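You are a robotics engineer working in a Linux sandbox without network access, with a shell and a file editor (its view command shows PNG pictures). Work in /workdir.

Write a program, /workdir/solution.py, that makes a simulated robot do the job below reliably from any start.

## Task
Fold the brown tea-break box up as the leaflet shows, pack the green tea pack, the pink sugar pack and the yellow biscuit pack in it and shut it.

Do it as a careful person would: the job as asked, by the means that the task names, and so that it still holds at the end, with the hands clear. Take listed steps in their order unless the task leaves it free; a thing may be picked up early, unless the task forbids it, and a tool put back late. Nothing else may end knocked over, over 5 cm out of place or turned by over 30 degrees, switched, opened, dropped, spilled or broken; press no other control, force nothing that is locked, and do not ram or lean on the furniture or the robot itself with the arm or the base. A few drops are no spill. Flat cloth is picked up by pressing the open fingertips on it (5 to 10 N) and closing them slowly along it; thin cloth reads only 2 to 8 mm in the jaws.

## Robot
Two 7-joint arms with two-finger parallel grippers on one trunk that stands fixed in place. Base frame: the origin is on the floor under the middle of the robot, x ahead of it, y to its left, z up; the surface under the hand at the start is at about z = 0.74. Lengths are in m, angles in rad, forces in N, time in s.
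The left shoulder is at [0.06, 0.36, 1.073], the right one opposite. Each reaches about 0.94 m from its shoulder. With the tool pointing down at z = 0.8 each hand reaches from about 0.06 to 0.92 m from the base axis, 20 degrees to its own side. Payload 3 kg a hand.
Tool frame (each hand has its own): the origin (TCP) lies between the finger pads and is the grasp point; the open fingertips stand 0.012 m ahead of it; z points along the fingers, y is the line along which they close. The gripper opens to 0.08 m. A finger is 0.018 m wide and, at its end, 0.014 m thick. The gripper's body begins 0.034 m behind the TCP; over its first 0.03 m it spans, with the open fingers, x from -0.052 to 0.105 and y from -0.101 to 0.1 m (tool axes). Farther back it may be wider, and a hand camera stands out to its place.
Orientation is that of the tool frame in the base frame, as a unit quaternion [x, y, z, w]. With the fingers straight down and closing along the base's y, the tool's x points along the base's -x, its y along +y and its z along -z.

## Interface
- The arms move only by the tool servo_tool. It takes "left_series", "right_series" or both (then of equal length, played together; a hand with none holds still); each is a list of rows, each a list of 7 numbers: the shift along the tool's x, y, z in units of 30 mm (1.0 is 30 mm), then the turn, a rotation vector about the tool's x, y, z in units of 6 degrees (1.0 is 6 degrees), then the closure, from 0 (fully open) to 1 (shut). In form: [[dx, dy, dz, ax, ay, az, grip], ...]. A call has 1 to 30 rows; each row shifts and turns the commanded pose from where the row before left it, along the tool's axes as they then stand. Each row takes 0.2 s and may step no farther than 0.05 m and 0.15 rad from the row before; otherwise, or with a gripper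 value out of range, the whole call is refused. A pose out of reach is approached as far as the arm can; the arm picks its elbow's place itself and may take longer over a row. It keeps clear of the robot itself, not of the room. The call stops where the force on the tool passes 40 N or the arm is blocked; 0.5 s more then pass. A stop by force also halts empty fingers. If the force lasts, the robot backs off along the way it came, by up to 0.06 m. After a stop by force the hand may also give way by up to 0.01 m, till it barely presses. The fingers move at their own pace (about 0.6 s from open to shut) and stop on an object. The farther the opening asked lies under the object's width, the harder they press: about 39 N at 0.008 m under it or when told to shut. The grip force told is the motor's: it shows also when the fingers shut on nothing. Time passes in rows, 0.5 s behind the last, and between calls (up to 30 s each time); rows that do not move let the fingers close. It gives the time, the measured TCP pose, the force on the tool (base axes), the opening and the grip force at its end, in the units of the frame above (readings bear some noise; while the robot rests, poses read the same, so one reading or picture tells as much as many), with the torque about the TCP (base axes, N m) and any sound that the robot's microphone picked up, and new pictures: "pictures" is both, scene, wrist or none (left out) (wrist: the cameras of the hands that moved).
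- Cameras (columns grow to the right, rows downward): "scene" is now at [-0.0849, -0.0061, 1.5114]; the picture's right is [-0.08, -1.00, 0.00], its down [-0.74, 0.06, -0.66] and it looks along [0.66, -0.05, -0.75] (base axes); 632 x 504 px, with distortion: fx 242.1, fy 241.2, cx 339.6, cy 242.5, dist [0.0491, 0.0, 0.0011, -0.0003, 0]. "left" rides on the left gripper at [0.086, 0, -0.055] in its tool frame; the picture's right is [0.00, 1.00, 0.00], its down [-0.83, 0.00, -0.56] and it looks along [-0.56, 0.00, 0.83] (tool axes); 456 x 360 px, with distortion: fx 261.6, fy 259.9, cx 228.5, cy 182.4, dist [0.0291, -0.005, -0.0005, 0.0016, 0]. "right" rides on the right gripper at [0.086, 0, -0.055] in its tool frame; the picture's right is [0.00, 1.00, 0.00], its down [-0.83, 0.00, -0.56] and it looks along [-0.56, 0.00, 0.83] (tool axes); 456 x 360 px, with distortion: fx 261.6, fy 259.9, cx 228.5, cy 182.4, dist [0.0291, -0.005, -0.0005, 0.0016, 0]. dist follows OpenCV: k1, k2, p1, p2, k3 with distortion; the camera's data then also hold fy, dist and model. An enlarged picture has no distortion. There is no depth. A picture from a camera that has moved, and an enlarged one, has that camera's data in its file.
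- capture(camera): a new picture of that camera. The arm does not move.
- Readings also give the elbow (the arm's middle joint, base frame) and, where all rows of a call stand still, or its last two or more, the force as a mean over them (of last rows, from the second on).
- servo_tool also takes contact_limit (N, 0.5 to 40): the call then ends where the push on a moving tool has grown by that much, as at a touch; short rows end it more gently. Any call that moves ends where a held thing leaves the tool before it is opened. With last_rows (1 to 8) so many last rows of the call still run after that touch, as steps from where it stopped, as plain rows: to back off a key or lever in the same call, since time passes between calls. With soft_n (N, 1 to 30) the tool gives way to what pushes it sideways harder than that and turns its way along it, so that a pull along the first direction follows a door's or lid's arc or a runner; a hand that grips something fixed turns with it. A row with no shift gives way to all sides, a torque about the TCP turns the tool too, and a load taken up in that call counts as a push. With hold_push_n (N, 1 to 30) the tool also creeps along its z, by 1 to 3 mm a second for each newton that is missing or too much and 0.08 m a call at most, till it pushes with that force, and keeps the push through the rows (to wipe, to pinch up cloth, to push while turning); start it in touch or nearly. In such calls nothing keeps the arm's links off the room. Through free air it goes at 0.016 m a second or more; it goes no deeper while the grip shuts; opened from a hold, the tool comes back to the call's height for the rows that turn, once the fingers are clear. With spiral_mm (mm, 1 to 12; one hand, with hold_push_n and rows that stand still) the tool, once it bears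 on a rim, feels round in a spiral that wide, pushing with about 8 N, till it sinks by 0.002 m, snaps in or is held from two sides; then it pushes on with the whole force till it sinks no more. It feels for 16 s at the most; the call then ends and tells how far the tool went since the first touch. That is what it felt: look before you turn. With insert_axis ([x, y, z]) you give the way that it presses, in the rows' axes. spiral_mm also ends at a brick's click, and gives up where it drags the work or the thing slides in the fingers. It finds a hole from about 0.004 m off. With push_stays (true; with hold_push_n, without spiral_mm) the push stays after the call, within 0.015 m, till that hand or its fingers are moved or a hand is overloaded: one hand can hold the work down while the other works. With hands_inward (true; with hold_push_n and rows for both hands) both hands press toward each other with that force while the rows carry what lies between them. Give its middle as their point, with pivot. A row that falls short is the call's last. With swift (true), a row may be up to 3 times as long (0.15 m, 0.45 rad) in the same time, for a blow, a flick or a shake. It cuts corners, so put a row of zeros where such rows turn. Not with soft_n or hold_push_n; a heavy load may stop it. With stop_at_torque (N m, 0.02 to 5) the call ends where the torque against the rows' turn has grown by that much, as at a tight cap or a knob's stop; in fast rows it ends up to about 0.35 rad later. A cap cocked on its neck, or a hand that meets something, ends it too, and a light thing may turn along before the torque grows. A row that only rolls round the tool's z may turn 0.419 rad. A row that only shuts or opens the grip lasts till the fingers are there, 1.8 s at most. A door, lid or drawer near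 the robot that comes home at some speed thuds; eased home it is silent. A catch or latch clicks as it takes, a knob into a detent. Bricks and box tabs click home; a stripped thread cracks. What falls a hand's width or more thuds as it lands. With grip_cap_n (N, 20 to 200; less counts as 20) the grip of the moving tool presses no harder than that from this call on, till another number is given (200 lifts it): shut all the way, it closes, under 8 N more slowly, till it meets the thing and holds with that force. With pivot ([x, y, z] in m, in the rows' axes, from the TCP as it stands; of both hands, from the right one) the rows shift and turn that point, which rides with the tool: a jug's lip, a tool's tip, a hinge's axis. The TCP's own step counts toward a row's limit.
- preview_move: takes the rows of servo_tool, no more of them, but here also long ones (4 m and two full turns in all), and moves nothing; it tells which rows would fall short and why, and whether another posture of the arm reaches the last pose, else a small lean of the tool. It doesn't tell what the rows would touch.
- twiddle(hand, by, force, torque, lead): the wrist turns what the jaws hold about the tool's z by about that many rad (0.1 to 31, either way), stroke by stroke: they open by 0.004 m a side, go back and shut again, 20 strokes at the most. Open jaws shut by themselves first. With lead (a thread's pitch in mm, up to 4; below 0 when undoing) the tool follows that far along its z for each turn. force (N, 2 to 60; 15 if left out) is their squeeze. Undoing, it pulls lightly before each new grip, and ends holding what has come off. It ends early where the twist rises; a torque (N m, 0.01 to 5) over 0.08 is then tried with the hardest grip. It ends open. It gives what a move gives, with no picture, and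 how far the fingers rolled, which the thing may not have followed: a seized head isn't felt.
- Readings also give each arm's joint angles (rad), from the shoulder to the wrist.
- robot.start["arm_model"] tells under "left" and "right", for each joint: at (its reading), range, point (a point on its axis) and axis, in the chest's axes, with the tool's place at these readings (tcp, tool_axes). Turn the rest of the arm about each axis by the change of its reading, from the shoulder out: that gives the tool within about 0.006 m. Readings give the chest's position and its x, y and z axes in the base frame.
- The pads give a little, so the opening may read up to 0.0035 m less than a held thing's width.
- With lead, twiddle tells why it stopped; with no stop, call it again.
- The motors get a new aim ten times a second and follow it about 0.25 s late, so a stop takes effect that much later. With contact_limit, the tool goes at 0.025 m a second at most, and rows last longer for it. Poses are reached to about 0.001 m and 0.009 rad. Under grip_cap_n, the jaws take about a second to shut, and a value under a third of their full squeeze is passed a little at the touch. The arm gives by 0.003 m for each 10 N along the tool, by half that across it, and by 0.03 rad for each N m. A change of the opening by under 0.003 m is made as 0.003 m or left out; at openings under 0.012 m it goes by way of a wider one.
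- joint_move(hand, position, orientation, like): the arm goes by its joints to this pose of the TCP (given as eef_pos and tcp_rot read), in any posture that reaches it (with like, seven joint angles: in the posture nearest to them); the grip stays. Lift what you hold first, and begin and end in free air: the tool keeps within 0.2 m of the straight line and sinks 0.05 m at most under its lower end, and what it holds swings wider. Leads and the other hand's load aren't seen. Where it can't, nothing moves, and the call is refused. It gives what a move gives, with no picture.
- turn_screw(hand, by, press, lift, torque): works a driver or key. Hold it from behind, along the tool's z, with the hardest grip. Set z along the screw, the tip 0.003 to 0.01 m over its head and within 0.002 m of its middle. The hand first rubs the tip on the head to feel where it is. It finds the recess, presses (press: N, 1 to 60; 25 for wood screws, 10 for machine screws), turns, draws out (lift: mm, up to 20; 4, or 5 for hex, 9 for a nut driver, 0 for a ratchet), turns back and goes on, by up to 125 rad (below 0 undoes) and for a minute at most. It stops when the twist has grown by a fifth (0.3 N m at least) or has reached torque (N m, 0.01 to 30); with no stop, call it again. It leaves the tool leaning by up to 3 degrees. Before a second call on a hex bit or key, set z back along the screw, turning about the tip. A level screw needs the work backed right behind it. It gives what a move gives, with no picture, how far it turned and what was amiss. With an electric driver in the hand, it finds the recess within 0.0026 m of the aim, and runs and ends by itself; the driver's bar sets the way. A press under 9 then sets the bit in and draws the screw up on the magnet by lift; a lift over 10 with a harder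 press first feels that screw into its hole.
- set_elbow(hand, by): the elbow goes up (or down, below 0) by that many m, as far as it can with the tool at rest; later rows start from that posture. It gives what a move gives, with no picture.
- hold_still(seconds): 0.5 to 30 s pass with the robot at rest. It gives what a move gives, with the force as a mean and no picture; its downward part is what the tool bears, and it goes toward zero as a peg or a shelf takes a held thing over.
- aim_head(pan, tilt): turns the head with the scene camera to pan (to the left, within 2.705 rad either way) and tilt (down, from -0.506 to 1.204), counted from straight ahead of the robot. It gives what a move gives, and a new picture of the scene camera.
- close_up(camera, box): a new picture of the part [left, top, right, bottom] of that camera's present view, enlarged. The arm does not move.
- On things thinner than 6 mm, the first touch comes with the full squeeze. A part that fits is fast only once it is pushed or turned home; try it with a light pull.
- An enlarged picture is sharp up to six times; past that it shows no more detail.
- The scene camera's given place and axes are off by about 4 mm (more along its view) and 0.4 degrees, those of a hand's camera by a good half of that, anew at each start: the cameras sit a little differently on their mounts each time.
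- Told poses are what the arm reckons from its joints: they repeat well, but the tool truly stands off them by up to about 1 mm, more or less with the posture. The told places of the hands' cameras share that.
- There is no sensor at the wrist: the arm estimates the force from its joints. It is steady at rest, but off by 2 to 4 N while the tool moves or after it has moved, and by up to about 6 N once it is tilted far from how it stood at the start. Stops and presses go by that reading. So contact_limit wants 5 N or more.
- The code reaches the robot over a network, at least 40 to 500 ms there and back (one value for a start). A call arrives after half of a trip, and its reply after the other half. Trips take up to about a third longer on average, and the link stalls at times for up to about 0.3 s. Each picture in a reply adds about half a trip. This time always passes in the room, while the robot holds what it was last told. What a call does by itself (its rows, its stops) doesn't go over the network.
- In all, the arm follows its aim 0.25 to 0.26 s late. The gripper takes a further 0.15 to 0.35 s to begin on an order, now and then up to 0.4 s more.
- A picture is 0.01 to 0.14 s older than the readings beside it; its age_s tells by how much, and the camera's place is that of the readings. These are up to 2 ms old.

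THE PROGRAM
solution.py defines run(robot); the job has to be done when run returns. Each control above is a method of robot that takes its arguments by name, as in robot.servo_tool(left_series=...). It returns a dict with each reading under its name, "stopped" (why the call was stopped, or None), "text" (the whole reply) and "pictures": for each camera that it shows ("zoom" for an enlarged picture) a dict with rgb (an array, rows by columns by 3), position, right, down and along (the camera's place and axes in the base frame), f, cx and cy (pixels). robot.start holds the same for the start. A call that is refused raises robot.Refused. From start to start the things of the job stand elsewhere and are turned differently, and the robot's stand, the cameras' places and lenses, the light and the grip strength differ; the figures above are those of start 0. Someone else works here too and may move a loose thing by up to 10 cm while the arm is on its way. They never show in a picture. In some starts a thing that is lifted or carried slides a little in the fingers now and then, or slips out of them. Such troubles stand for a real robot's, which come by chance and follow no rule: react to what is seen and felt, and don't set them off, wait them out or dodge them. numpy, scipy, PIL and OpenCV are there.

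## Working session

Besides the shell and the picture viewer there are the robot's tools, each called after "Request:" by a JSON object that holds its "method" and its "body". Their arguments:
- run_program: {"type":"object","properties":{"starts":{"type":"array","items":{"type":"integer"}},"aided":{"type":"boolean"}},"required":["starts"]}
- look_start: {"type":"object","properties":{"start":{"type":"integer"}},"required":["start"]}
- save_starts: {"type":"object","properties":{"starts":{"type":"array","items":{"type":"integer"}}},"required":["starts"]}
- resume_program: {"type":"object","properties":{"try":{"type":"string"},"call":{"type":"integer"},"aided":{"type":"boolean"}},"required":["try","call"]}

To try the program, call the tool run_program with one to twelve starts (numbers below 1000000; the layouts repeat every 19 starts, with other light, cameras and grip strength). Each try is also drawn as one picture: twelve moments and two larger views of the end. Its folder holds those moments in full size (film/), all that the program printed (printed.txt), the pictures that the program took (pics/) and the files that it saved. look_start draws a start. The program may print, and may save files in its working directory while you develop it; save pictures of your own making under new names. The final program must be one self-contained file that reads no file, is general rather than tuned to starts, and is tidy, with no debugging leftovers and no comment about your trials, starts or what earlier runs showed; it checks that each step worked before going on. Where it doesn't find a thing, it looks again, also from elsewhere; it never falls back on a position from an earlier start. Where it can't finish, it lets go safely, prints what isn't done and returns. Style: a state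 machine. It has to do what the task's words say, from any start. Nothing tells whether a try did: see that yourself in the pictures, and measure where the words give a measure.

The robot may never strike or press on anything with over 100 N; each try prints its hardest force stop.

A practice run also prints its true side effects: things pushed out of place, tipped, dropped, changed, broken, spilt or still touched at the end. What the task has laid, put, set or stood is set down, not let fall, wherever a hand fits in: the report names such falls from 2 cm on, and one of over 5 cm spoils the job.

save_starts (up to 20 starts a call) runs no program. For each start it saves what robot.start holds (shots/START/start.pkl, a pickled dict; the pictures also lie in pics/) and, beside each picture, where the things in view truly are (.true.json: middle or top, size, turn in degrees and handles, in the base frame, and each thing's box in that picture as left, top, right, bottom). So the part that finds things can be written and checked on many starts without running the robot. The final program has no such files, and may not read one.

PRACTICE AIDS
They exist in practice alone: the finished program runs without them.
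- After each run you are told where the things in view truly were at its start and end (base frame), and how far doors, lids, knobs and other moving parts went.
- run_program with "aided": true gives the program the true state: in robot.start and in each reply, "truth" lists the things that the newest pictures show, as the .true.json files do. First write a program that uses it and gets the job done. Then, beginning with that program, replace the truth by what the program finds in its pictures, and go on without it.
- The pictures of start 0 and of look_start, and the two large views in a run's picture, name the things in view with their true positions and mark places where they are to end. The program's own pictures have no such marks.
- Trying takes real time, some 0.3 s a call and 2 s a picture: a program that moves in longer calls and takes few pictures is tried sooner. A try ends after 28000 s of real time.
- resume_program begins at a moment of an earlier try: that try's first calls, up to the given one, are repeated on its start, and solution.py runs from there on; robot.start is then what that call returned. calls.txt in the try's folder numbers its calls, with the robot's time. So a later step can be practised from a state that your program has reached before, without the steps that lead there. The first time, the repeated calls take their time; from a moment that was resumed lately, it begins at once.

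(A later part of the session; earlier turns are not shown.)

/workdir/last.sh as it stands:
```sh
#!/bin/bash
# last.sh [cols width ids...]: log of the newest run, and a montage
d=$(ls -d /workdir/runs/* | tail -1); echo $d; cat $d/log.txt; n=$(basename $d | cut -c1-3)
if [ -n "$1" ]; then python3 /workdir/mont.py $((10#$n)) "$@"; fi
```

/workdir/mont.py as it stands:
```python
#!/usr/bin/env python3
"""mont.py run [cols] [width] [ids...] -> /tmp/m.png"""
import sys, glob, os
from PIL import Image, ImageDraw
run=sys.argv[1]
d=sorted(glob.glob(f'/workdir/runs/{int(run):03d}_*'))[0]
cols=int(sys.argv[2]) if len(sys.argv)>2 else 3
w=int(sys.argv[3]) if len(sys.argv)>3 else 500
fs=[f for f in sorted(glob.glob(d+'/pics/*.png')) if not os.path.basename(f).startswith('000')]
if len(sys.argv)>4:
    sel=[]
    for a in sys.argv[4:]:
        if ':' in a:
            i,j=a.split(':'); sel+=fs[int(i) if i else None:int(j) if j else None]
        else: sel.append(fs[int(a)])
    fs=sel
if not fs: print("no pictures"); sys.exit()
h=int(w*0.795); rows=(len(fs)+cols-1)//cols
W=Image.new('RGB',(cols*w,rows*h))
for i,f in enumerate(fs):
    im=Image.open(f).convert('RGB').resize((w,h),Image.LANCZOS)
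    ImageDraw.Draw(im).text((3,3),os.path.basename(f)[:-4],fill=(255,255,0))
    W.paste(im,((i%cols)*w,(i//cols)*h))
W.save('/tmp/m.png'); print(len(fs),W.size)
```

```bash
import pickle, glob, time, traceback, sys
np.set_printoptions(precision=1, suppress=True, linewidth=200)
CFG=dict(STOP=None,RETRY=0,VERBOSE=0,FROM=None,AT=None)
exec(open('/workdir/cfg.py').read(),CFG)
_log=open('log.txt','w')
def log(*a): print(*a,file=_log,flush=True)
NAMES={'front wall':'front','back wall':'back','lid':'lid','tuck flap':'tuck'}
for _s in ('left','right'):
    NAMES.update({f'{_s} outer wall':f'{_s} outer',f'{_s} inner wall':f'{_s} inner',f'{_s} wall top':f'{_s} top',f'{_s} lid wing':f'{_s} wing',f'{_s} back ear':f'{_s} back ear',f'{_s} front ear':f'{_s} front ear'})
def short(n): return ''.join({'left':'l','right':'r','front':'F','back':'B','ear':'e','outer':'O','inner':'I','top':'T','lid':'L','wing':'w','tuck':'K'}[w] for w in n.split())
def true_shape(T):
    out={}; ts={t['name'][20:]:t for t in T if 'tea-break' in t['name']}
    for k,t in ts.items():
        if k in NAMES: out[NAMES[k]]=t['now']
    if '' in ts:
        b=ts['']; out.update(x=b['centre'][0]*1000,y=b['centre'][1]*1000,yaw=b['yaw'],tilt=b['tilt'])
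        ey=vec(-sin(b['yaw']),cos(b['yaw']),0)
        for wall,sg in (('back',1),('front',-1)):
            for sd in ('left','right'):
                k=f'{sd} {wall} ear'
                if wall not in out and k in ts:
                    ax=np.array(ts[k]['axis'])*(1 if k[0]=='l' else -1)*sg; out[wall]=heading(ax@ey*sg,ax[2])
    for t in T:
        if t['name'].endswith(' pack'): out[t['name'].split()[0]]=(t['centre'][0]*1000,t['centre'][1]*1000,t['centre'][2]*1000,t['yaw'],t.get('tilt',0))
    return out
class Spy:
    def __init__(s,robot,n0=0): s.r=robot; s.start=robot.start; s.Refused=robot.Refused; s.n=n0; s.truth={}; s.pics=[]; s.t=robot.start['t']; s.job=None; s.ey=0; s.fmax=0
    def __getattr__(s,name):
        def f(**k):
            r=getattr(s.r,name)(**k); s.n+=1; s.t=r.get('t',s.t)
            if r.get('pictures'):
                T=true_shape(r.get('truth',[])); s.truth.update(T); s.pics.append((s.n,k.get('camera'),T))
            if name=='preview_move' and 'fall short' in r['text']: log('   preview:',r['text'].replace('\n',' ').replace(' hand would fall short','')[:170])
            if r.get('heard'): log(f'   [{s.n}] heard',r['heard'])
            if r.get('stopped') and not k.get('contact_limit'): log(f'   [{s.n}] stopped',r['stopped'][:110])
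            if 'right_elbow' in r:
                s.ey=min(s.ey,r['right_elbow'][1]); s.fmax=max(s.fmax,*(np.linalg.norm(r[h+'_wrist_force']) for h in HAND.values()))
                if name=='servo_tool' and s.job and s.job.shape:
                    B=s.job.box; line=f'   [{s.n}] L{sys._getframe(2).f_lineno if 0 else where()}'
                    for h in HAND.values():
                        if h+'_series' in k:
                            R=Rotation.from_quat(r[h+'_tcp_rot']).as_matrix(); tip=B.local(np.array(r[h+'_eef_pos'])*1000+R[:,2]*12)
                            line+=f" {h[0]}({tip[0]:.1f},{tip[1]:.1f},{tip[2]:.1f}) F{fm(B.axes.T@r[h+'_wrist_force'])} g{r[h+'_finger_gap']*1000:.1f} j{r[h+'_joint angles'][3]:.1f},{r[h+'_joint angles'][5]:.1f},{r[h+'_joint angles'][6]:.1f} e{r[h+'_elbow'][1]:.2f}"
                    print(line,file=_moves,flush=True)
            return r
        return f
_moves=open('moves.txt','w')
def where():
    return '>'.join(f'{f.name}:{f.lineno}' for f in traceback.extract_stack() if hasattr(Job,f.name) and f.name not in('step','<lambda>') and f.filename==__file__ and f.lineno<TAIL)
TAIL=where.__code__.co_firstlineno-60
def fm(v,k=0): return '('+','.join(f'{x:.{k}f}' for x in v)+')'
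class P(pickle.Pickler):
    def persistent_id(s,o):
        if isinstance(o,Spy): return 'robot'
        if isinstance(o,type) and globals().get(o.__name__) is o and o.__module__==Job.__module__: return o.__name__
class U(pickle.Unpickler):
    def persistent_load(s,p): return s.spy if p=='robot' else globals()[p]
_fit=Job.fit; LOOKS=[]
def fit(self,views,shape,unsure):
    spy=self.arms.robot; f=_fit(self,views,shape,unsure); pics=spy.pics[-len(views):]; T={}
    for p in pics: T.update(p[2])
    LOOKS.append(dict(where=where(),pics=[p[:2] for p in pics],prior=shape,unsure=unsure,fit=f.shape,truth=T,mounts={k:v.copy() for k,v in self.eyes.mounts.items()}))
    pickle.dump(LOOKS,open('looks.pkl','wb'))
    fo,so=sum(f.support.values()); S=f.shape
    e=f"err{fm((S['x']-T['x'],S['y']-T['y'],wrap(S['yaw']-T['yaw'])),1)}"+(f" tilt{T['tilt']}" if T['tilt'] else '') if 'x' in T else ''
    log(f"  [{spy.n}] look {fo:.0f}/{so:.0f} d{f.doubt['x']:.1f},{f.doubt['y']:.1f},{f.doubt['yaw']:.1f} {fm((S['x'],S['y'],S['yaw']))} {e}",
        *[f"{short(k)}={S[k]:.0f}"+(f"/{T[k]:.0f}" if k in T else '') for k in FLAT if (abs(S[k])>2.5 or abs(T.get(k,0))>2.5) and not (k.split()[0] in [HAND[s] for s in self.locked] and k[-4:]!='wing')],
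        *[f"{n[0]}{fm(self.box.local(T[n][:3]))}/{wrap(T[n][3]-S['yaw']-90,0,180):.0f}/{T[n][4]}" for n in self.packed if n in T])
    return f
Job.fit=fit
def run(robot):
    spy=Spy(robot); state=State.SURVEY; setbacks=Counter()
    if robot.start['t']>0:
        for fn in sorted(glob.glob(f"/workdir/runs/{CFG['FROM']}*/state_*.pkl")):
            u=U(open(fn,'rb')); u.spy=spy; t=u.load()
            if abs(t-robot.start['t'])<0.11: break
        else: raise RuntimeError('no state')
        spy.n,state,job=u.load(); job.arms.reading=robot.start; log('resumed',fn)
        if CFG['AT']: state=State[CFG['AT']]
    else: job=Job(spy)
    spy.job=job; t0=time.time()
    if 'hook' in CFG: CFG['hook'](globals(),job)
    while state is not State.DONE:
        log(f'[{spy.n}] t={spy.t:.0f} {state.name} (elbow {spy.ey:.2f}, Fmax {spy.fmax:.0f})'); spy.ey=spy.fmax=0
        with open(f'state_{spy.n:04d}_{state.name}.pkl','wb') as f: p=P(f); p.dump(spy.t); p.dump((spy.n,state,job))
        if state.name==CFG['STOP']: break
        try:
            before=state; state=job.step(state)
            if before is State.SURVEY:
                T=spy.truth; S=job.shape; log('  area',job.area.T.ravel(),'z',S['z'],*job.eyes.mounts.values(),*[f"{n[0]}{fm(p.origin[:2])}"+(fm(p.origin[:2]-T[n][:2]) if n in T else '') for n,p in job.packs.items()])
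        except (Trouble,robot.Refused) as e:
            tb=[f for f in traceback.extract_tb(e.__traceback__) if f.lineno<TAIL and hasattr(Job,f.name)]
            log(f'  [{spy.n}] TROUBLE',type(e).__name__,str(e)[:150],'@',*[f'{f.name}:{f.lineno}' for f in tb]); setbacks[state]+=1
            if job.shape:
                job.box_views(HAND); T=spy.truth; log('    truth',*[f'{short(k)}={T[k]:.0f}' for k in FLAT if abs(T.get(k,0))>2.5],fm([T.get(k,0) for k in('x','y','yaw','tilt')]))
            if setbacks[state]>CFG['RETRY']+2*isinstance(e,Moved): break
            job.let_go()
    log(f'[{spy.n}] t={spy.t:.0f} END {state.name} real {time.time()-t0:.0f} (elbow {spy.ey:.2f}, Fmax {spy.fmax:.0f})')
EOF
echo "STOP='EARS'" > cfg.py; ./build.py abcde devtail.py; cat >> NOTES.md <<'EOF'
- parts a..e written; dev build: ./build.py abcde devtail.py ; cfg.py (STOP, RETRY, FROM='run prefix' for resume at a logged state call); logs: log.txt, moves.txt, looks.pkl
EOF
```

```text
1611 lines
```

Request:
{"method": "run_program", "body": {"starts": [1], "aided": true}}

```text
start 1: the program ran to its end; ended at 87 s after 57 calls; force stops 0; side effects: none; picture: runs/069_start1/film.png
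truly, at the start (base frame, m): brown tea-break box middle [0.456, 0.022, 0.741], turned -88.0 degrees; green tea pack middle [0.764, 0.262, 0.749], turned 165.0 degrees; brown tea-break box inside top [0.46, 0.022, 0.743], turned -88.0 degrees; pink sugar pack middle [0.527, -0.311, 0.748], turned -104.0 degrees; yellow biscuit pack middle [0.62, -0.225, 0.749], turned 92.0 degrees; brown tea-break box right lid wing middle [0.639, -0.088, 0.741], turned to 0.0 degrees (shut 90.0, open 0.0); brown tea-break box right inner wall middle [0.462, -0.182, 0.741], turned to 0.0 degrees (shut 90.0, open 0.0); brown tea-break box right back ear middle [0.549, -0.102, 0.741], turned to 0.0 degrees (shut 90.0, open 0.0); brown tea-break box left back ear middle [0.541, 0.15, 0.741], turned to 0.0 degrees (shut 90.0, open 0.0); brown tea-break box right wall top middle [0.461, -0.148, 0.741], turned to 0.0 degrees (shut 90.0, open 0.0); brown tea-break box left lid wing middle [0.633, 0.142, 0.741], turned to 0.0 degrees (shut 90.0, open 0.0); brown tea-break box left outer wall middle [0.452, 0.157, 0.741], turned to -0.0 degrees (shut 90.0, open 0.0); brown tea-break box left wall top middle [0.451, 0.191, 0.741], turned to 0.0 degrees (shut 90.0, open 0.0); brown tea-break box back wall middle [0.547, 0.024, 0.741], turned to -0.0 degrees (shut 90.0, open 0.0); brown tea-break box right outer wall middle [0.46, -0.113, 0.741], turned to -0.0 degrees (shut 90.0, open 0.0); brown tea-break box left inner wall middle [0.45, 0.226, 0.741], turned to 0.0 degrees (shut 90.0, open 0.0)
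truly, at the end (base frame, m): brown tea-break box middle [0.455, 0.019, 0.754], turned -88.0 degrees; green tea pack middle [0.764, 0.262, 0.749], turned 165.0 degrees; brown tea-break box inside top [0.459, 0.019, 0.755], turned -88.0 degrees; pink sugar pack middle [0.527, -0.311, 0.748], turned -104.0 degrees; yellow biscuit pack middle [0.62, -0.225, 0.749], turned 92.0 degrees; brown tea-break box left inner wall middle [0.449, 0.223, 0.754], turned to -0.0 degrees (shut 90.0, open 0.0); thumb nut middle [0.575, 0.52, 0.747], turned -90.0 degrees; cup sign middle [0.666, 0.515, 0.795], turned -90.0 degrees; brown tea-break box left wall top middle [0.45, 0.189, 0.754], turned to -0.0 degrees (shut 90.0, open 0.0); brown tea-break box right inner wall middle [0.461, -0.185, 0.754], turned to -0.0 degrees (shut 90.0, open 0.0); brown tea-break box left front ear middle [0.389, 0.144, 0.796], turned to -0.0 degrees (shut 90.0, open 0.0); thumb nut middle [0.575, 0.6, 0.747], turned -90.0 degrees; brown tea-break box left outer wall middle [0.451, 0.154, 0.754], turned to 0.2 degrees (shut 90.0, open 0.0); brown tea-break box right wall top middle [0.46, -0.151, 0.754], turned to -0.0 degrees (shut 90.0, open 0.0); brown tea-break box left back ear middle [0.539, 0.148, 0.742], turned to 0.1 degrees (shut 90.0, open 0.0); brown tea-break box right outer wall middle [0.459, -0.116, 0.754], turned to 0.2 degrees (shut 90.0, open 0.0)
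truly, parts that move: brown tea-break box right lid wing turns from 90 (shut) to 0 (open) degrees: 0 at the start, 0 to 0.1 on the way, 0.1 at the end; brown tea-break box right inner wall turns from 90 (shut) to 0 (open) degrees: 0 at the start, 0 to 0 on the way, -0 at the end; brown tea-break box right back ear turns from 90 (shut) to 0 (open) degrees: 0 at the start, 0 to 0.1 on the way, 0.1 at the end; brown tea-break box left back ear turns from 90 (shut) to 0 (open) degrees: 0 at the start, 0 to 0.1 on the way, 0.1 at the end; brown tea-break box right wall top turns from 90 (shut) to 0 (open) degrees: 0 at the start, 0 to 0 on the way, -0 at the end; brown tea-break box left lid wing turns from 90 (shut) to 0 (open) degrees: 0 at the start, 0 to 0.2 on the way, 0.2 at the end; brown tea-break box left outer wall turns from 90 (shut) to 0 (open) degrees: -0 at the start, -0 to 1 on the way, 0.2 at the end; brown tea-break box left wall top turns from 90 (shut) to 0 (open) degrees: 0 at the start, 0 to 0 on the way, -0 at the end
```

```bash
cd /workdir; ./last.sh
```

```text
/workdir/runs/069_start1
[0] t=0 SURVEY (elbow 0.00, Fmax 0)
  area [ 346.  772. -246.  358.] z 740.0 [ 3.8  3.9 -0.5 -0.  -0.   0.1] [-1.5 -2.1 -5.   0.1 -0.1  0. ] [ 1.6 -0.9  2.8 -0.1  0.1  0.1] p(529,-310)(2,1) y(622,-223)(2,2) g(767,264)(3,2)
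[11] t=17 CLEAR_TABLE (elbow -0.36, Fmax 3)
[11] t=17 FRONT_WALL (elbow 0.00, Fmax 0)
  [12] look 1528/1544 d0.4,0.2,0.1 (455,22,-88) err(-0.7,-0.1,-0.4)
  [17] look 872/1732 d0.2,0.3,0.1 (455,22,-89) err(-1.4,-0.0,-0.5)
  [50] look 784/1464 d1.0,0.7,0.2 (454,20,-89) err(-1.4,1.0,-0.6) tilt12 F=48/81
  [51] look 1200/1884 d0.2,0.6,0.1 (472,23,-89) err(16.6,3.5,-0.6) tilt12 F=57/81 B=-16/0 L=17 lBe=-5/0
[51] t=84 PLACE_BLANK (elbow -0.31, Fmax 20)
  [52] look 1192/1880 d0.2,0.6,0.1 (471,22,-89) err(16.2,3.2,-0.6) tilt12 F=57/81 B=-17/0 L=20 K=-4
[52] t=84 BACK_WALL (elbow 0.00, Fmax 0)
  [53] look 796/1796 d0.2,1.0,0.2 (471,17,-89) err(16.4,-1.7,-0.6) tilt12 F=57/81 B=83/0 L=22 K=-6 lBe=-3/0
  [54] look 824/1832 d0.2,1.1,0.2 (472,18,-89) err(16.7,-0.8,-0.6) tilt12 F=57/81 B=85/0 L=20 K=-5 lBe=-3/0 lw=3
  [54] TROUBLE Trouble the box is not seen clearly @ step:1494 back_wall:1248 look:943
    truth F=81 (455,19,-88,12)
[57] t=84 END BACK_WALL real 176 (elbow 0.00, Fmax 0)
```

```bash
cd /workdir; ls; wc -l parts/*.py devtail.py; cat cfg.py; cat build.py
```

```text
__pycache__
build.py
cams.pkl
cfg.py
dev.py
devtail.py
earsim.py
last.sh
lay.py
lib.py
model.py
mont.py
over.py
parts
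pics
runs
shots
solution.py
start0
steps.py
t.py
t2.py
tops.py
viz.py
x
  200 parts/a_base.py
  245 parts/b_sight.py
  179 parts/c_arms.py
  238 parts/d_poses.py
  647 parts/e_job.py
   99 devtail.py
 1608 total
STOP='EARS'
#!/usr/bin/env python3
"""build.py [letters] [extra files...] -> solution.py"""
import sys, glob, os
letters=sys.argv[1] if len(sys.argv)>1 else 'abcdefgh'
src=''.join(open(f).read() for f in sorted(glob.glob('/workdir/parts/*.py')) if os.path.basename(f)[0] in letters)
for f in sys.argv[2:]: src+='\n\n'+open(f).read()
compile(src,'solution.py','exec')
open('/workdir/solution.py','w').write(src); print(len(src.split('\n')),'lines')
```

```bash
cd /workdir; cat parts/a_base.py; cat parts/b_sight.py
```

```text
"""Fold a roll-end mailer box, pack three packs in it and shut it.

Lengths are in mm and angles in degrees; they are converted where the robot is called.
The box's own frame has its origin under the middle of the base, X to the right, Y toward the
lid and Z up.  A "side" is -1 for left and +1 for right, both for the box and for the hands.
"""
from collections import Counter, namedtuple
from enum import Enum
from itertools import product

import cv2
import numpy as np
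from scipy.optimize import least_squares
from scipy.spatial.transform import Rotation

HAND = {-1: "left", 1: "right"}
TABLE_HEIGHT = 740.0


class Trouble(Exception):
    """A step did not work."""


# ------------------------------------------------------------------------------------ geometry

def vec(*values):
    return np.array(values, float)


EX, EY, EZ = np.eye(3)


def sin(degrees):
    return np.sin(np.radians(degrees))


def cos(degrees):
    return np.cos(np.radians(degrees))


def heading(x, y):
    return np.degrees(np.arctan2(y, x))


def wrap(degrees, middle=0.0, period=360.0):
    return (degrees - middle + period / 2) % period + middle - period / 2


def unit(v):
    return np.asarray(v, float) / np.linalg.norm(v)


def turn(axis, degrees):
    x, y, z = axis
    k = np.array([[0, -z, y], [z, 0, -x], [-y, x, 0]])
    return np.eye(3) + sin(degrees) * k + (1 - cos(degrees)) * k @ k


def turn_between(a, b):
    """The rotation vector (rad), in the axes of a, that leads from a to b."""
    return Rotation.from_matrix(a.T @ b).as_rotvec()


def tool_axes(fingers, camera):
    """The tool's axes with the fingers along one direction and the camera toward another."""
    z = unit(fingers)
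    x = unit(camera - z * (camera @ z))
    return np.column_stack([x, np.cross(z, x), z])


def leaning(toward, degrees):
    """The fingers' direction when the wrist leans toward a level direction."""
    return -toward * sin(degrees) - EZ * cos(degrees)


class Pose(namedtuple("Pose", "pos rot gap rows", defaults=(1,))):
    """A waypoint: the TCP, the tool's axes, the jaws' opening and the least number of rows."""

    def moved(self, shift):
        return self._replace(pos=self.pos + shift)

    def raised(self, height):
        return self.moved(EZ * height)

    def backed(self, distance):
        return self.moved(-self.rot[:, 2] * distance)

    def opened(self, gap, rows=4):
        return self._replace(gap=gap, rows=rows)

    def lasting(self, rows):
        return self._replace(rows=rows)

    def pushing(self, force):
        """The waypoint sunk into the work so that the arm's give presses with this force."""
        return self.moved(self.rot @ (vec(0.16, 0.16, 0.3) * (self.rot.T @ force)))


class Place:
    """A frame that lies on the table."""

    def __init__(self, x, y, yaw, z):
        self.origin, self.yaw, self.axes = vec(x, y, z), yaw, turn(EZ, yaw)

    def world(self, points):
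        return np.asarray(points, float) @ self.axes.T + self.origin

    def local(self, points):
        return (np.asarray(points, float) - self.origin) @ self.axes

    def way(self, x, y, z=0.0):
        return self.axes @ vec(x, y, z)

    def pose(self, point, fingers, camera, gap, spot=(0, 0, 12)):
        """The waypoint that puts a spot of the tool (by default between its tips) at a point."""
        rot = self.axes @ tool_axes(fingers, camera)
        return Pose(self.world(point) - rot @ vec(*spot), rot, gap)


# ------------------------------------------------------------------------------------ the things

CARD = 3.0
Panel = namedtuple("Panel", "parent hinge axis outline")
PACKS = {"pink": vec(105, 45, 17), "yellow": vec(90, 50, 18), "green": vec(100, 56, 18)}


def part(side, name):
    return f"{HAND[side]} {name}"


def blank_panels():
    """The blank as it lies flat: each panel with the hinge that joins it to its parent."""
    def across(half):
        return half + [(-x, y) for x, y in reversed(half)]

    def along(half):
        return half + [(x, -y) for x, y in reversed(half)]

    panels = {
        "base": Panel(None, None, None, across([(103.3, -59), (103.3, 59)])),
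        "front": Panel("base", (0, -59), -EX, across([(100.5, -121.4), (100.5, -59)])),
        "back": Panel("base", (0, 59), EX, across([(100.5, 59), (100.5, 122)])),
        "lid": Panel("back", (0, 122), EX, across([(92, 122), (92, 236.5)])),
        "tuck": Panel("lid", (0, 236.5), EX,
                      across([(87.5, 236.5), (87.5, 275), (82, 287.5), (70, 294)]))}
    ear = [(100, 61), (151, 61), (154.4, 65), (154.4, 103.5), (131, 117.6), (100, 119.2)]
    flaps = (
        ("outer", "base", 103.3, along([(103.3, 59.8), (166.3, 59.8)])),
        ("top", "outer", 166.3, along([(166.3, 55.8), (173.1, 55.8)])),
        ("inner", "top", 173.1, along([(173.1, 55.8), (233.8, 52.8), (233.8, 42), (236.3, 41),
                                       (236.3, 20), (233.8, 19)])),
        ("back ear", "back", 100, ear),
        ("front ear", "front", 100, [(x, -y) for x, y in ear]),
        ("wing", "lid", 92, [(92, 124.5), (103.5, 127.5), (115.5, 135), (131, 151), (146, 172.7),
                             (146, 210.5), (92, 229.5)]))
    for side, (name, parent, hinge, outline) in product(HAND, flaps):
        panels[part(side, name)] = Panel(parent if parent in panels else part(side, parent),
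                                         (side * hinge, 0), -side * EY,
                                         [(side * x, y) for x, y in outline])
    return panels


PANELS = blank_panels()
FLAT = {name: 0.0 for name in PANELS if name != "base"}


def panel_frames(shape):
    """Where each panel is, for a dict with the box's x, y, z, yaw and its creases' angles."""
    frames = {"base": (turn(EZ, shape["yaw"]), vec(shape["x"], shape["y"], shape["z"]))}
    for name in FLAT:
        panel = PANELS[name]
        rot, shift = frames[panel.parent]
        fold, hinge = turn(panel.axis, shape[name]), vec(*panel.hinge, CARD / 2)
        frames[name] = (rot @ fold, shift + rot @ (hinge - fold @ hinge))
    return frames


def panel_outlines(shape):
    return [np.column_stack([PANELS[name].outline, np.zeros(len(PANELS[name].outline))]) @ rot.T + shift
            for name, (rot, shift) in panel_frames(shape).items()]


def place_of(shape):
    return Place(shape["x"], shape["y"], shape["yaw"], shape["z"])


def rim_points(outline, step=4.0):
    """Points along an outline, and the outward normal at each."""
    corners = np.array(outline, float)
    points, normals = [], []
    for a, b in zip(corners, np.roll(corners, -1, axis=0)):
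        count = max(1, int(np.linalg.norm(b - a) / step))
        normal = unit([b[1] - a[1], a[0] - b[0], 0])
        normal *= np.sign(normal[:2] @ (a - corners.mean(axis=0)))
        points += [(*(a + (b - a) * (i + 0.5) / count), 0) for i in range(count)]
        normals += [normal] * count
    return np.array(points), np.array(normals)


RIMS = {name: rim_points(panel.outline) for name, panel in PANELS.items()}


# ------------------------------------------------------------------------------------ seeing

class View:
    """A picture, with its camera's told place corrected by the mounting error."""

    def __init__(self, camera, picture, mounts):
        self.camera, self.picture, self.mounts = camera, picture, mounts
        self.told_axes = np.column_stack([picture[k] for k in ("right", "down", "along")])
        self.told_eye = vec(*picture["position"]) * 1000
        self.height, self.width = picture["rgb"].shape[:2]
        logs = np.log(cv2.GaussianBlur(picture["rgb"].astype(np.float32), (0, 0), 0.7) + 6)
        red = logs[..., 0] - logs[..., 2]
        tint = logs[..., 1] - logs[..., 2] - 0.55 * red  # near 0 for card and for white in any light
        self.light, self.brown = logs.mean(axis=2), np.minimum(red, 0.9)
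        self.colours = {"pink": (tint < -0.15) & (red < 0.9), "yellow": (tint > 0.16) & (red > 0.35),
                        "green": (tint > 0.19) & (red < 0.35)}

    def eye(self):
        return self.told_eye + self.told_axes @ self.mounts[self.camera][:3]

    def project(self, points):
        """Pixels and depths of points of the room."""
        tilt = Rotation.from_rotvec(self.mounts[self.camera][3:], degrees=True).as_matrix()
        seen = (points - self.eye()) @ (self.told_axes @ tilt)
        depth = np.maximum(seen[..., 2], 1.0)
        x, y = np.clip(seen[..., 0] / depth, -2, 2), np.clip(seen[..., 1] / depth, -2, 2)
        pic = self.picture
        k1, k2, p1, p2, k3 = pic.get("dist", np.zeros(5))
        r2 = x * x + y * y
        scale = 1 + r2 * (k1 + r2 * (k2 + r2 * k3))
        x, y = (x * scale + 2 * p1 * x * y + p2 * (r2 + 2 * x * x),
                y * scale + 2 * p2 * x * y + p1 * (r2 + 2 * y * y))
        return np.stack([pic["cx"] + pic["f"] * x, pic["cy"] + pic.get("fy", pic["f"]) * y], -1), depth

    def shows(self, pixels, border=3):
        """Whether pixels lie in the picture and, for a hand's camera, short of the fingers."""
        limit = vec(self.width, self.height * (1 if self.camera == "scene" else 0.69))
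        return ((pixels >= border) & (pixels < limit - 1 - border)).all(-1)

    def read(self, layer, pixels):
        """A layer's values at a table of pixels; nan outside the picture."""
        pixels = pixels.astype(np.float32)
        return cv2.remap(layer.astype(np.float32), pixels[..., 0], pixels[..., 1],
                         cv2.INTER_LINEAR, borderValue=np.nan)

    def from_above(self, layer, xs, ys, z):
        """A layer as a map of a level plane, with x down the rows and y along them."""
        grid = np.stack([*np.meshgrid(xs, ys, indexing="ij"), np.full((len(xs), len(ys)), z)], -1)
        return self.read(layer, self.project(grid)[0])


class Outline:
    """The edges at which the box, in a given shape, stands out against the room in a view."""

    def __init__(self, view, shape):
        self.view = view
        frames, covered = panel_frames(shape), np.zeros((view.height, view.width), np.uint8)
        found = []
        for index, (name, (points, normals)) in enumerate(RIMS.items()):
            rot, shift = frames[name]
            to_eye = (view.eye() - shift) @ rot - points
            upper = (to_eye[:, 2] > CARD / 2) != ((to_eye * normals).sum(axis=1) > 0)
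            rim = points + np.outer(upper, EZ * CARD)
            pixels, depth = view.project(rim @ rot.T + shift)
            run = view.project((rim + np.cross(EZ, normals)) @ rot.T + shift)[0] - pixels
            out = run[:, ::-1] * (1, -1) / (np.linalg.norm(run, axis=1, keepdims=True) + 1e-9)
            out *= np.sign(((pixels - pixels.mean(axis=0)) * out).sum(axis=1, keepdims=True))
            cv2.fillConvexPoly(covered, cv2.convexHull(np.int32(pixels * 8)), 1, shift=3)
            found.append((np.full(len(rim), index), rim, pixels, out, depth / view.picture["f"]))
        panel, rim, pixels, out, grain = map(np.concatenate, zip(*found))
        beside = pixels[:, None] + out[:, None] * vec(1.8, 4.0)[:, None]
        keep = view.shows(pixels) & (view.read(covered, beside).sum(axis=1) < 0.3)
        self.panel, self.rim, self.pixels = panel[keep], rim[keep], pixels[keep]
        self.out, self.grain = out[keep], grain[keep]

    def points(self, frames):
        rots, shifts = map(np.array, zip(*(frames[name] for name in RIMS)))
        return np.einsum("nij,nj->ni", rots[self.panel], self.rim) + shifts[self.panel]

    def match(self, reach):
        """Look, up to reach to either side of each edge point, for a step from brown to not."""
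        self.seen, self.offset = np.zeros(len(self.rim), bool), np.zeros(len(self.rim))
        if not len(self.rim):
            return
        steps = np.arange(-1, 1.01, 1 / 24) * np.maximum(reach / self.grain, 2.5)[:, None]
        spots = self.pixels[:, None] + self.out[:, None] * steps[..., None]
        fall = sum(sign * self.view.read(self.view.brown, spots - self.out[:, None] * sign * far)
                   for sign, far in product((1, -1), (0.8, 1.8))) / 2
        fall = np.nan_to_num(fall)
        best = np.argmax(fall * (1 - 0.3 * np.linspace(-1, 1, fall.shape[1]) ** 2), axis=1)
        rows = np.arange(len(best))
        peak = fall[rows, best]
        near = np.abs(steps - steps[rows, best][:, None]) < 2.5
        weight = near * np.maximum(fall - 0.6 * peak[:, None], 0) + 1e-9
        self.offset = (weight * steps).sum(axis=1) / weight.sum(axis=1)
        self.seen = (peak > 0.09) & (best > 0) & (best < fall.shape[1] - 1)

    def misses(self, frames):
        """How far (mm) the matched edges lie outside the model's."""
        moved = ((self.view.project(self.points(frames))[0] - self.pixels) * self.out).sum(axis=1)
        return ((self.offset - moved) * self.grain)[self.seen]


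Fit = namedtuple("Fit", "shape doubt support")


def fit_box(views, shape, spread, mount_spread=None, reaches=(14, 8, 4, 2.5)):
    """Fit the entries of a shape named in spread, and any cameras' mounts, to the views.

    Gives the shape, the standard error of each entry and, for each panel, the length of its
    outline that was found where the model has it and the length that was looked for.
    """
    shape, mounts, mount_spread = dict(shape), views[0].mounts, mount_spread or {}
    slots = [(shape, key) for key in spread] + [(mounts[c], i) for c in mount_spread for i in range(6)]
    sigma = np.concatenate([list(spread.values()), *mount_spread.values()])
    prior = vec(*(holder[key] for holder, key in slots))
    values = prior.copy()

    def misses(trial):
        for (holder, key), value in zip(slots, trial):
            holder[key] = value
        frames = panel_frames(shape)
        return np.concatenate([outline.misses(frames) for outline in outlines])

    for reach in reaches:
        outlines = [Outline(view, shape) for view in views]
        for outline in outlines:
            outline.match(reach)
        miss = misses(values)
        slope = np.column_stack([(misses(values + 0.01 * e) - miss) / 0.01 for e in np.eye(len(slots))])
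        step = np.zeros(len(slots))
        for scale in np.linspace(1.0, 0.3, 6) * reach:
            weight = np.maximum(1 - ((miss + slope @ step) / (scale + 0.8)) ** 2, 0) ** 2 / 1.5 ** 2
            normal = slope.T @ (slope * weight[:, None]) + np.diag(sigma ** -2.0)
            step = np.linalg.solve(normal, (prior - values) / sigma ** 2 - slope.T @ (weight * miss))
        values = values + step
        miss = misses(values)
    sought = np.concatenate([outline.panel for outline in outlines])
    found = np.concatenate([outline.panel[outline.seen] for outline in outlines])[np.abs(miss) < 1.6]
    support = {name: 4 * vec((found == i).sum(), (sought == i).sum()) for i, name in enumerate(RIMS)}
    return Fit(shape, dict(zip(spread, np.sqrt(np.diag(np.linalg.inv(normal))))), support)


def search_box(view, shape, shift, swing, pivot=(0, 50, 0)):
    """The shape moved by up to shift, and turned by up to swing, to where the view shows it."""
    outline = Outline(view, shape)
    if len(outline.rim) < 20:
        return shape
    points = outline.points(panel_frames(shape))[::3]
    outward = outline.out[::3] * 8 / outline.grain[::3, None]
    centre, brown = place_of(shape).world(pivot), cv2.GaussianBlur(view.brown, (0, 0), 3)
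    steps = np.arange(-shift, shift + 1, 10)
    shifts = vec(*((x, y, 0) for x, y in product(steps, steps)))
    best = (-np.inf, None, None)
    for angle in np.arange(-swing, swing + 1, 4):
        pixels = view.project((points - centre) @ turn(EZ, angle).T + centre + shifts[:, None])[0]
        out = outward @ turn(EZ, angle)[:2, :2]
        fall = view.read(brown, pixels - out) - view.read(brown, pixels + out)
        score = np.clip(np.nan_to_num(fall), -0.3, 0.3).mean(axis=1)
        best = max(best, (score.max(), angle, tuple(shifts[score.argmax()])))
    _, angle, shift = best
    x, y, _ = turn(EZ, angle) @ (place_of(shape).origin - centre) + centre + shift
    return dict(shape, x=x, y=y, yaw=wrap(shape["yaw"] + angle))


def search_crease(views, shape, crease, angles):
    """The shape with one crease at that one of the angles which the views bear out best."""
    def score(angle):
        outlines = [Outline(view, {**shape, crease: angle}) for view in views]
        for outline in outlines:
            outline.match(7)
        return sum(outline.seen.sum() - 0.3 * len(outline.seen) for outline in outlines)

    return {**shape, crease: max(angles, key=score)}


def brownest_spot(view, z):
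    """The middle of the largest brown patch on the table."""
    xs, ys = np.arange(200, 950, 10), np.arange(-450, 451, 10)
    brown = np.nan_to_num(view.from_above(view.brown * ~view.colours["yellow"], xs, ys, z))
    brown = cv2.GaussianBlur(np.clip(brown - np.median(brown), 0, 0.3), (0, 0), 8)
    i, j = np.unravel_index(brown.argmax(), brown.shape)
    return xs[i], ys[j]


def pack_corners(name, place):
    """The eight corners of a pack; its place is under its middle, with X along its length."""
    return place.world(vec(*product((-0.5, 0.5), (-0.5, 0.5), (0, 1))) * PACKS[name])


def find_pack(view, name, z, near=(600, 0), radius=620):
    """The place of a pack that lies flat at height z and is wholly in view, or None."""
    step, top, eye = 1.5, z + PACKS[name][2], view.eye()
    xs, ys = (np.arange(middle - radius, middle + radius, step) for middle in near[:2])
    mask = np.uint8(view.from_above(view.colours[name], xs, ys, top) > 0.5)
    mask = cv2.morphologyEx(cv2.morphologyEx(mask, cv2.MORPH_CLOSE, np.ones((5, 5))),
                            cv2.MORPH_OPEN, np.ones((2, 2)))
    ways = vec(*((cos(a), sin(a)) for a in range(0, 360, 12))).T

    def misses(values, extents):
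        x, y, yaw, margin = values
        rays = pack_corners(name, Place(x, y, yaw, z)) - eye
        corners = eye + rays * (top - eye[2]) / rays[:, 2:]
        return np.append((corners[:, :2] @ ways).max(axis=0) + margin - extents, margin)

    fits = []
    for contour in cv2.findContours(mask, cv2.RETR_EXTERNAL, cv2.CHAIN_APPROX_SIMPLE)[0]:
        points = contour[:, 0, ::-1] * step + (xs[0], ys[0])
        if 0.6 < cv2.contourArea(cv2.convexHull(contour)) * step ** 2 / PACKS[name][:2].prod() < 2.2:
            fits += [least_squares(misses, (*points.mean(axis=0), yaw, 0), args=((points @ ways).max(axis=0),))
                     for yaw in (0, 60, 120)]
    best = min(fits, key=lambda fit: fit.cost, default=None)
    if best is None:
        return None
    place = Place(*best.x[:3], z)
    tolerance = 1.5 + 0.7 * np.linalg.norm(place.origin - eye) / view.picture["f"]
    return place if max(np.sqrt(np.mean(best.fun ** 2)), abs(best.x[3]) / 1.5) < tolerance else None


def free_area(view, middle, known):
    """The corners of the clear table round a point: it ends at the first long, sharp line.

    known lists the outlines (arrays of points) of things whose edges do not count.
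    """
    step = 2.0
    xs, ys = np.arange(150, 1000, step), np.arange(-700, 700, step)
    light = view.from_above(view.light, xs, ys, middle[2])
    covered = np.zeros(light.shape, np.uint8)
    for points in known:
        rays = points - view.eye()
        spots = view.eye() + rays * (middle[2] - view.eye()[2]) / rays[:, 2:]
        cv2.fillConvexPoly(covered, cv2.convexHull(np.int32((spots[:, 1::-1] - (ys[0], xs[0])) / step)), 1)
    covered = cv2.dilate(covered, np.ones((11, 11)))
    corners = np.zeros((2, 2))
    for axis, (grid, other) in enumerate(((xs, ys), (ys, xs))):
        change = np.nan_to_num(np.abs(np.roll(light, 1, axis) - np.roll(light, -1, axis))) * (covered == 0)
        sharp = np.moveaxis(np.uint8(change > 0.08), axis, 0)
        sharp = cv2.dilate(np.ascontiguousarray(sharp), np.ones((5, 9)))
        long = cv2.erode(sharp[:, np.abs(other - middle[1 - axis]) < 450], np.ones((1, 85)), borderValue=0)
        lines = grid[long.any(axis=1)]
        corners[:, axis] = (lines[lines < middle[axis] - 40].max(initial=grid[0]),
                            lines[lines > middle[axis] + 40].min(initial=grid[-1]))
    return corners
```

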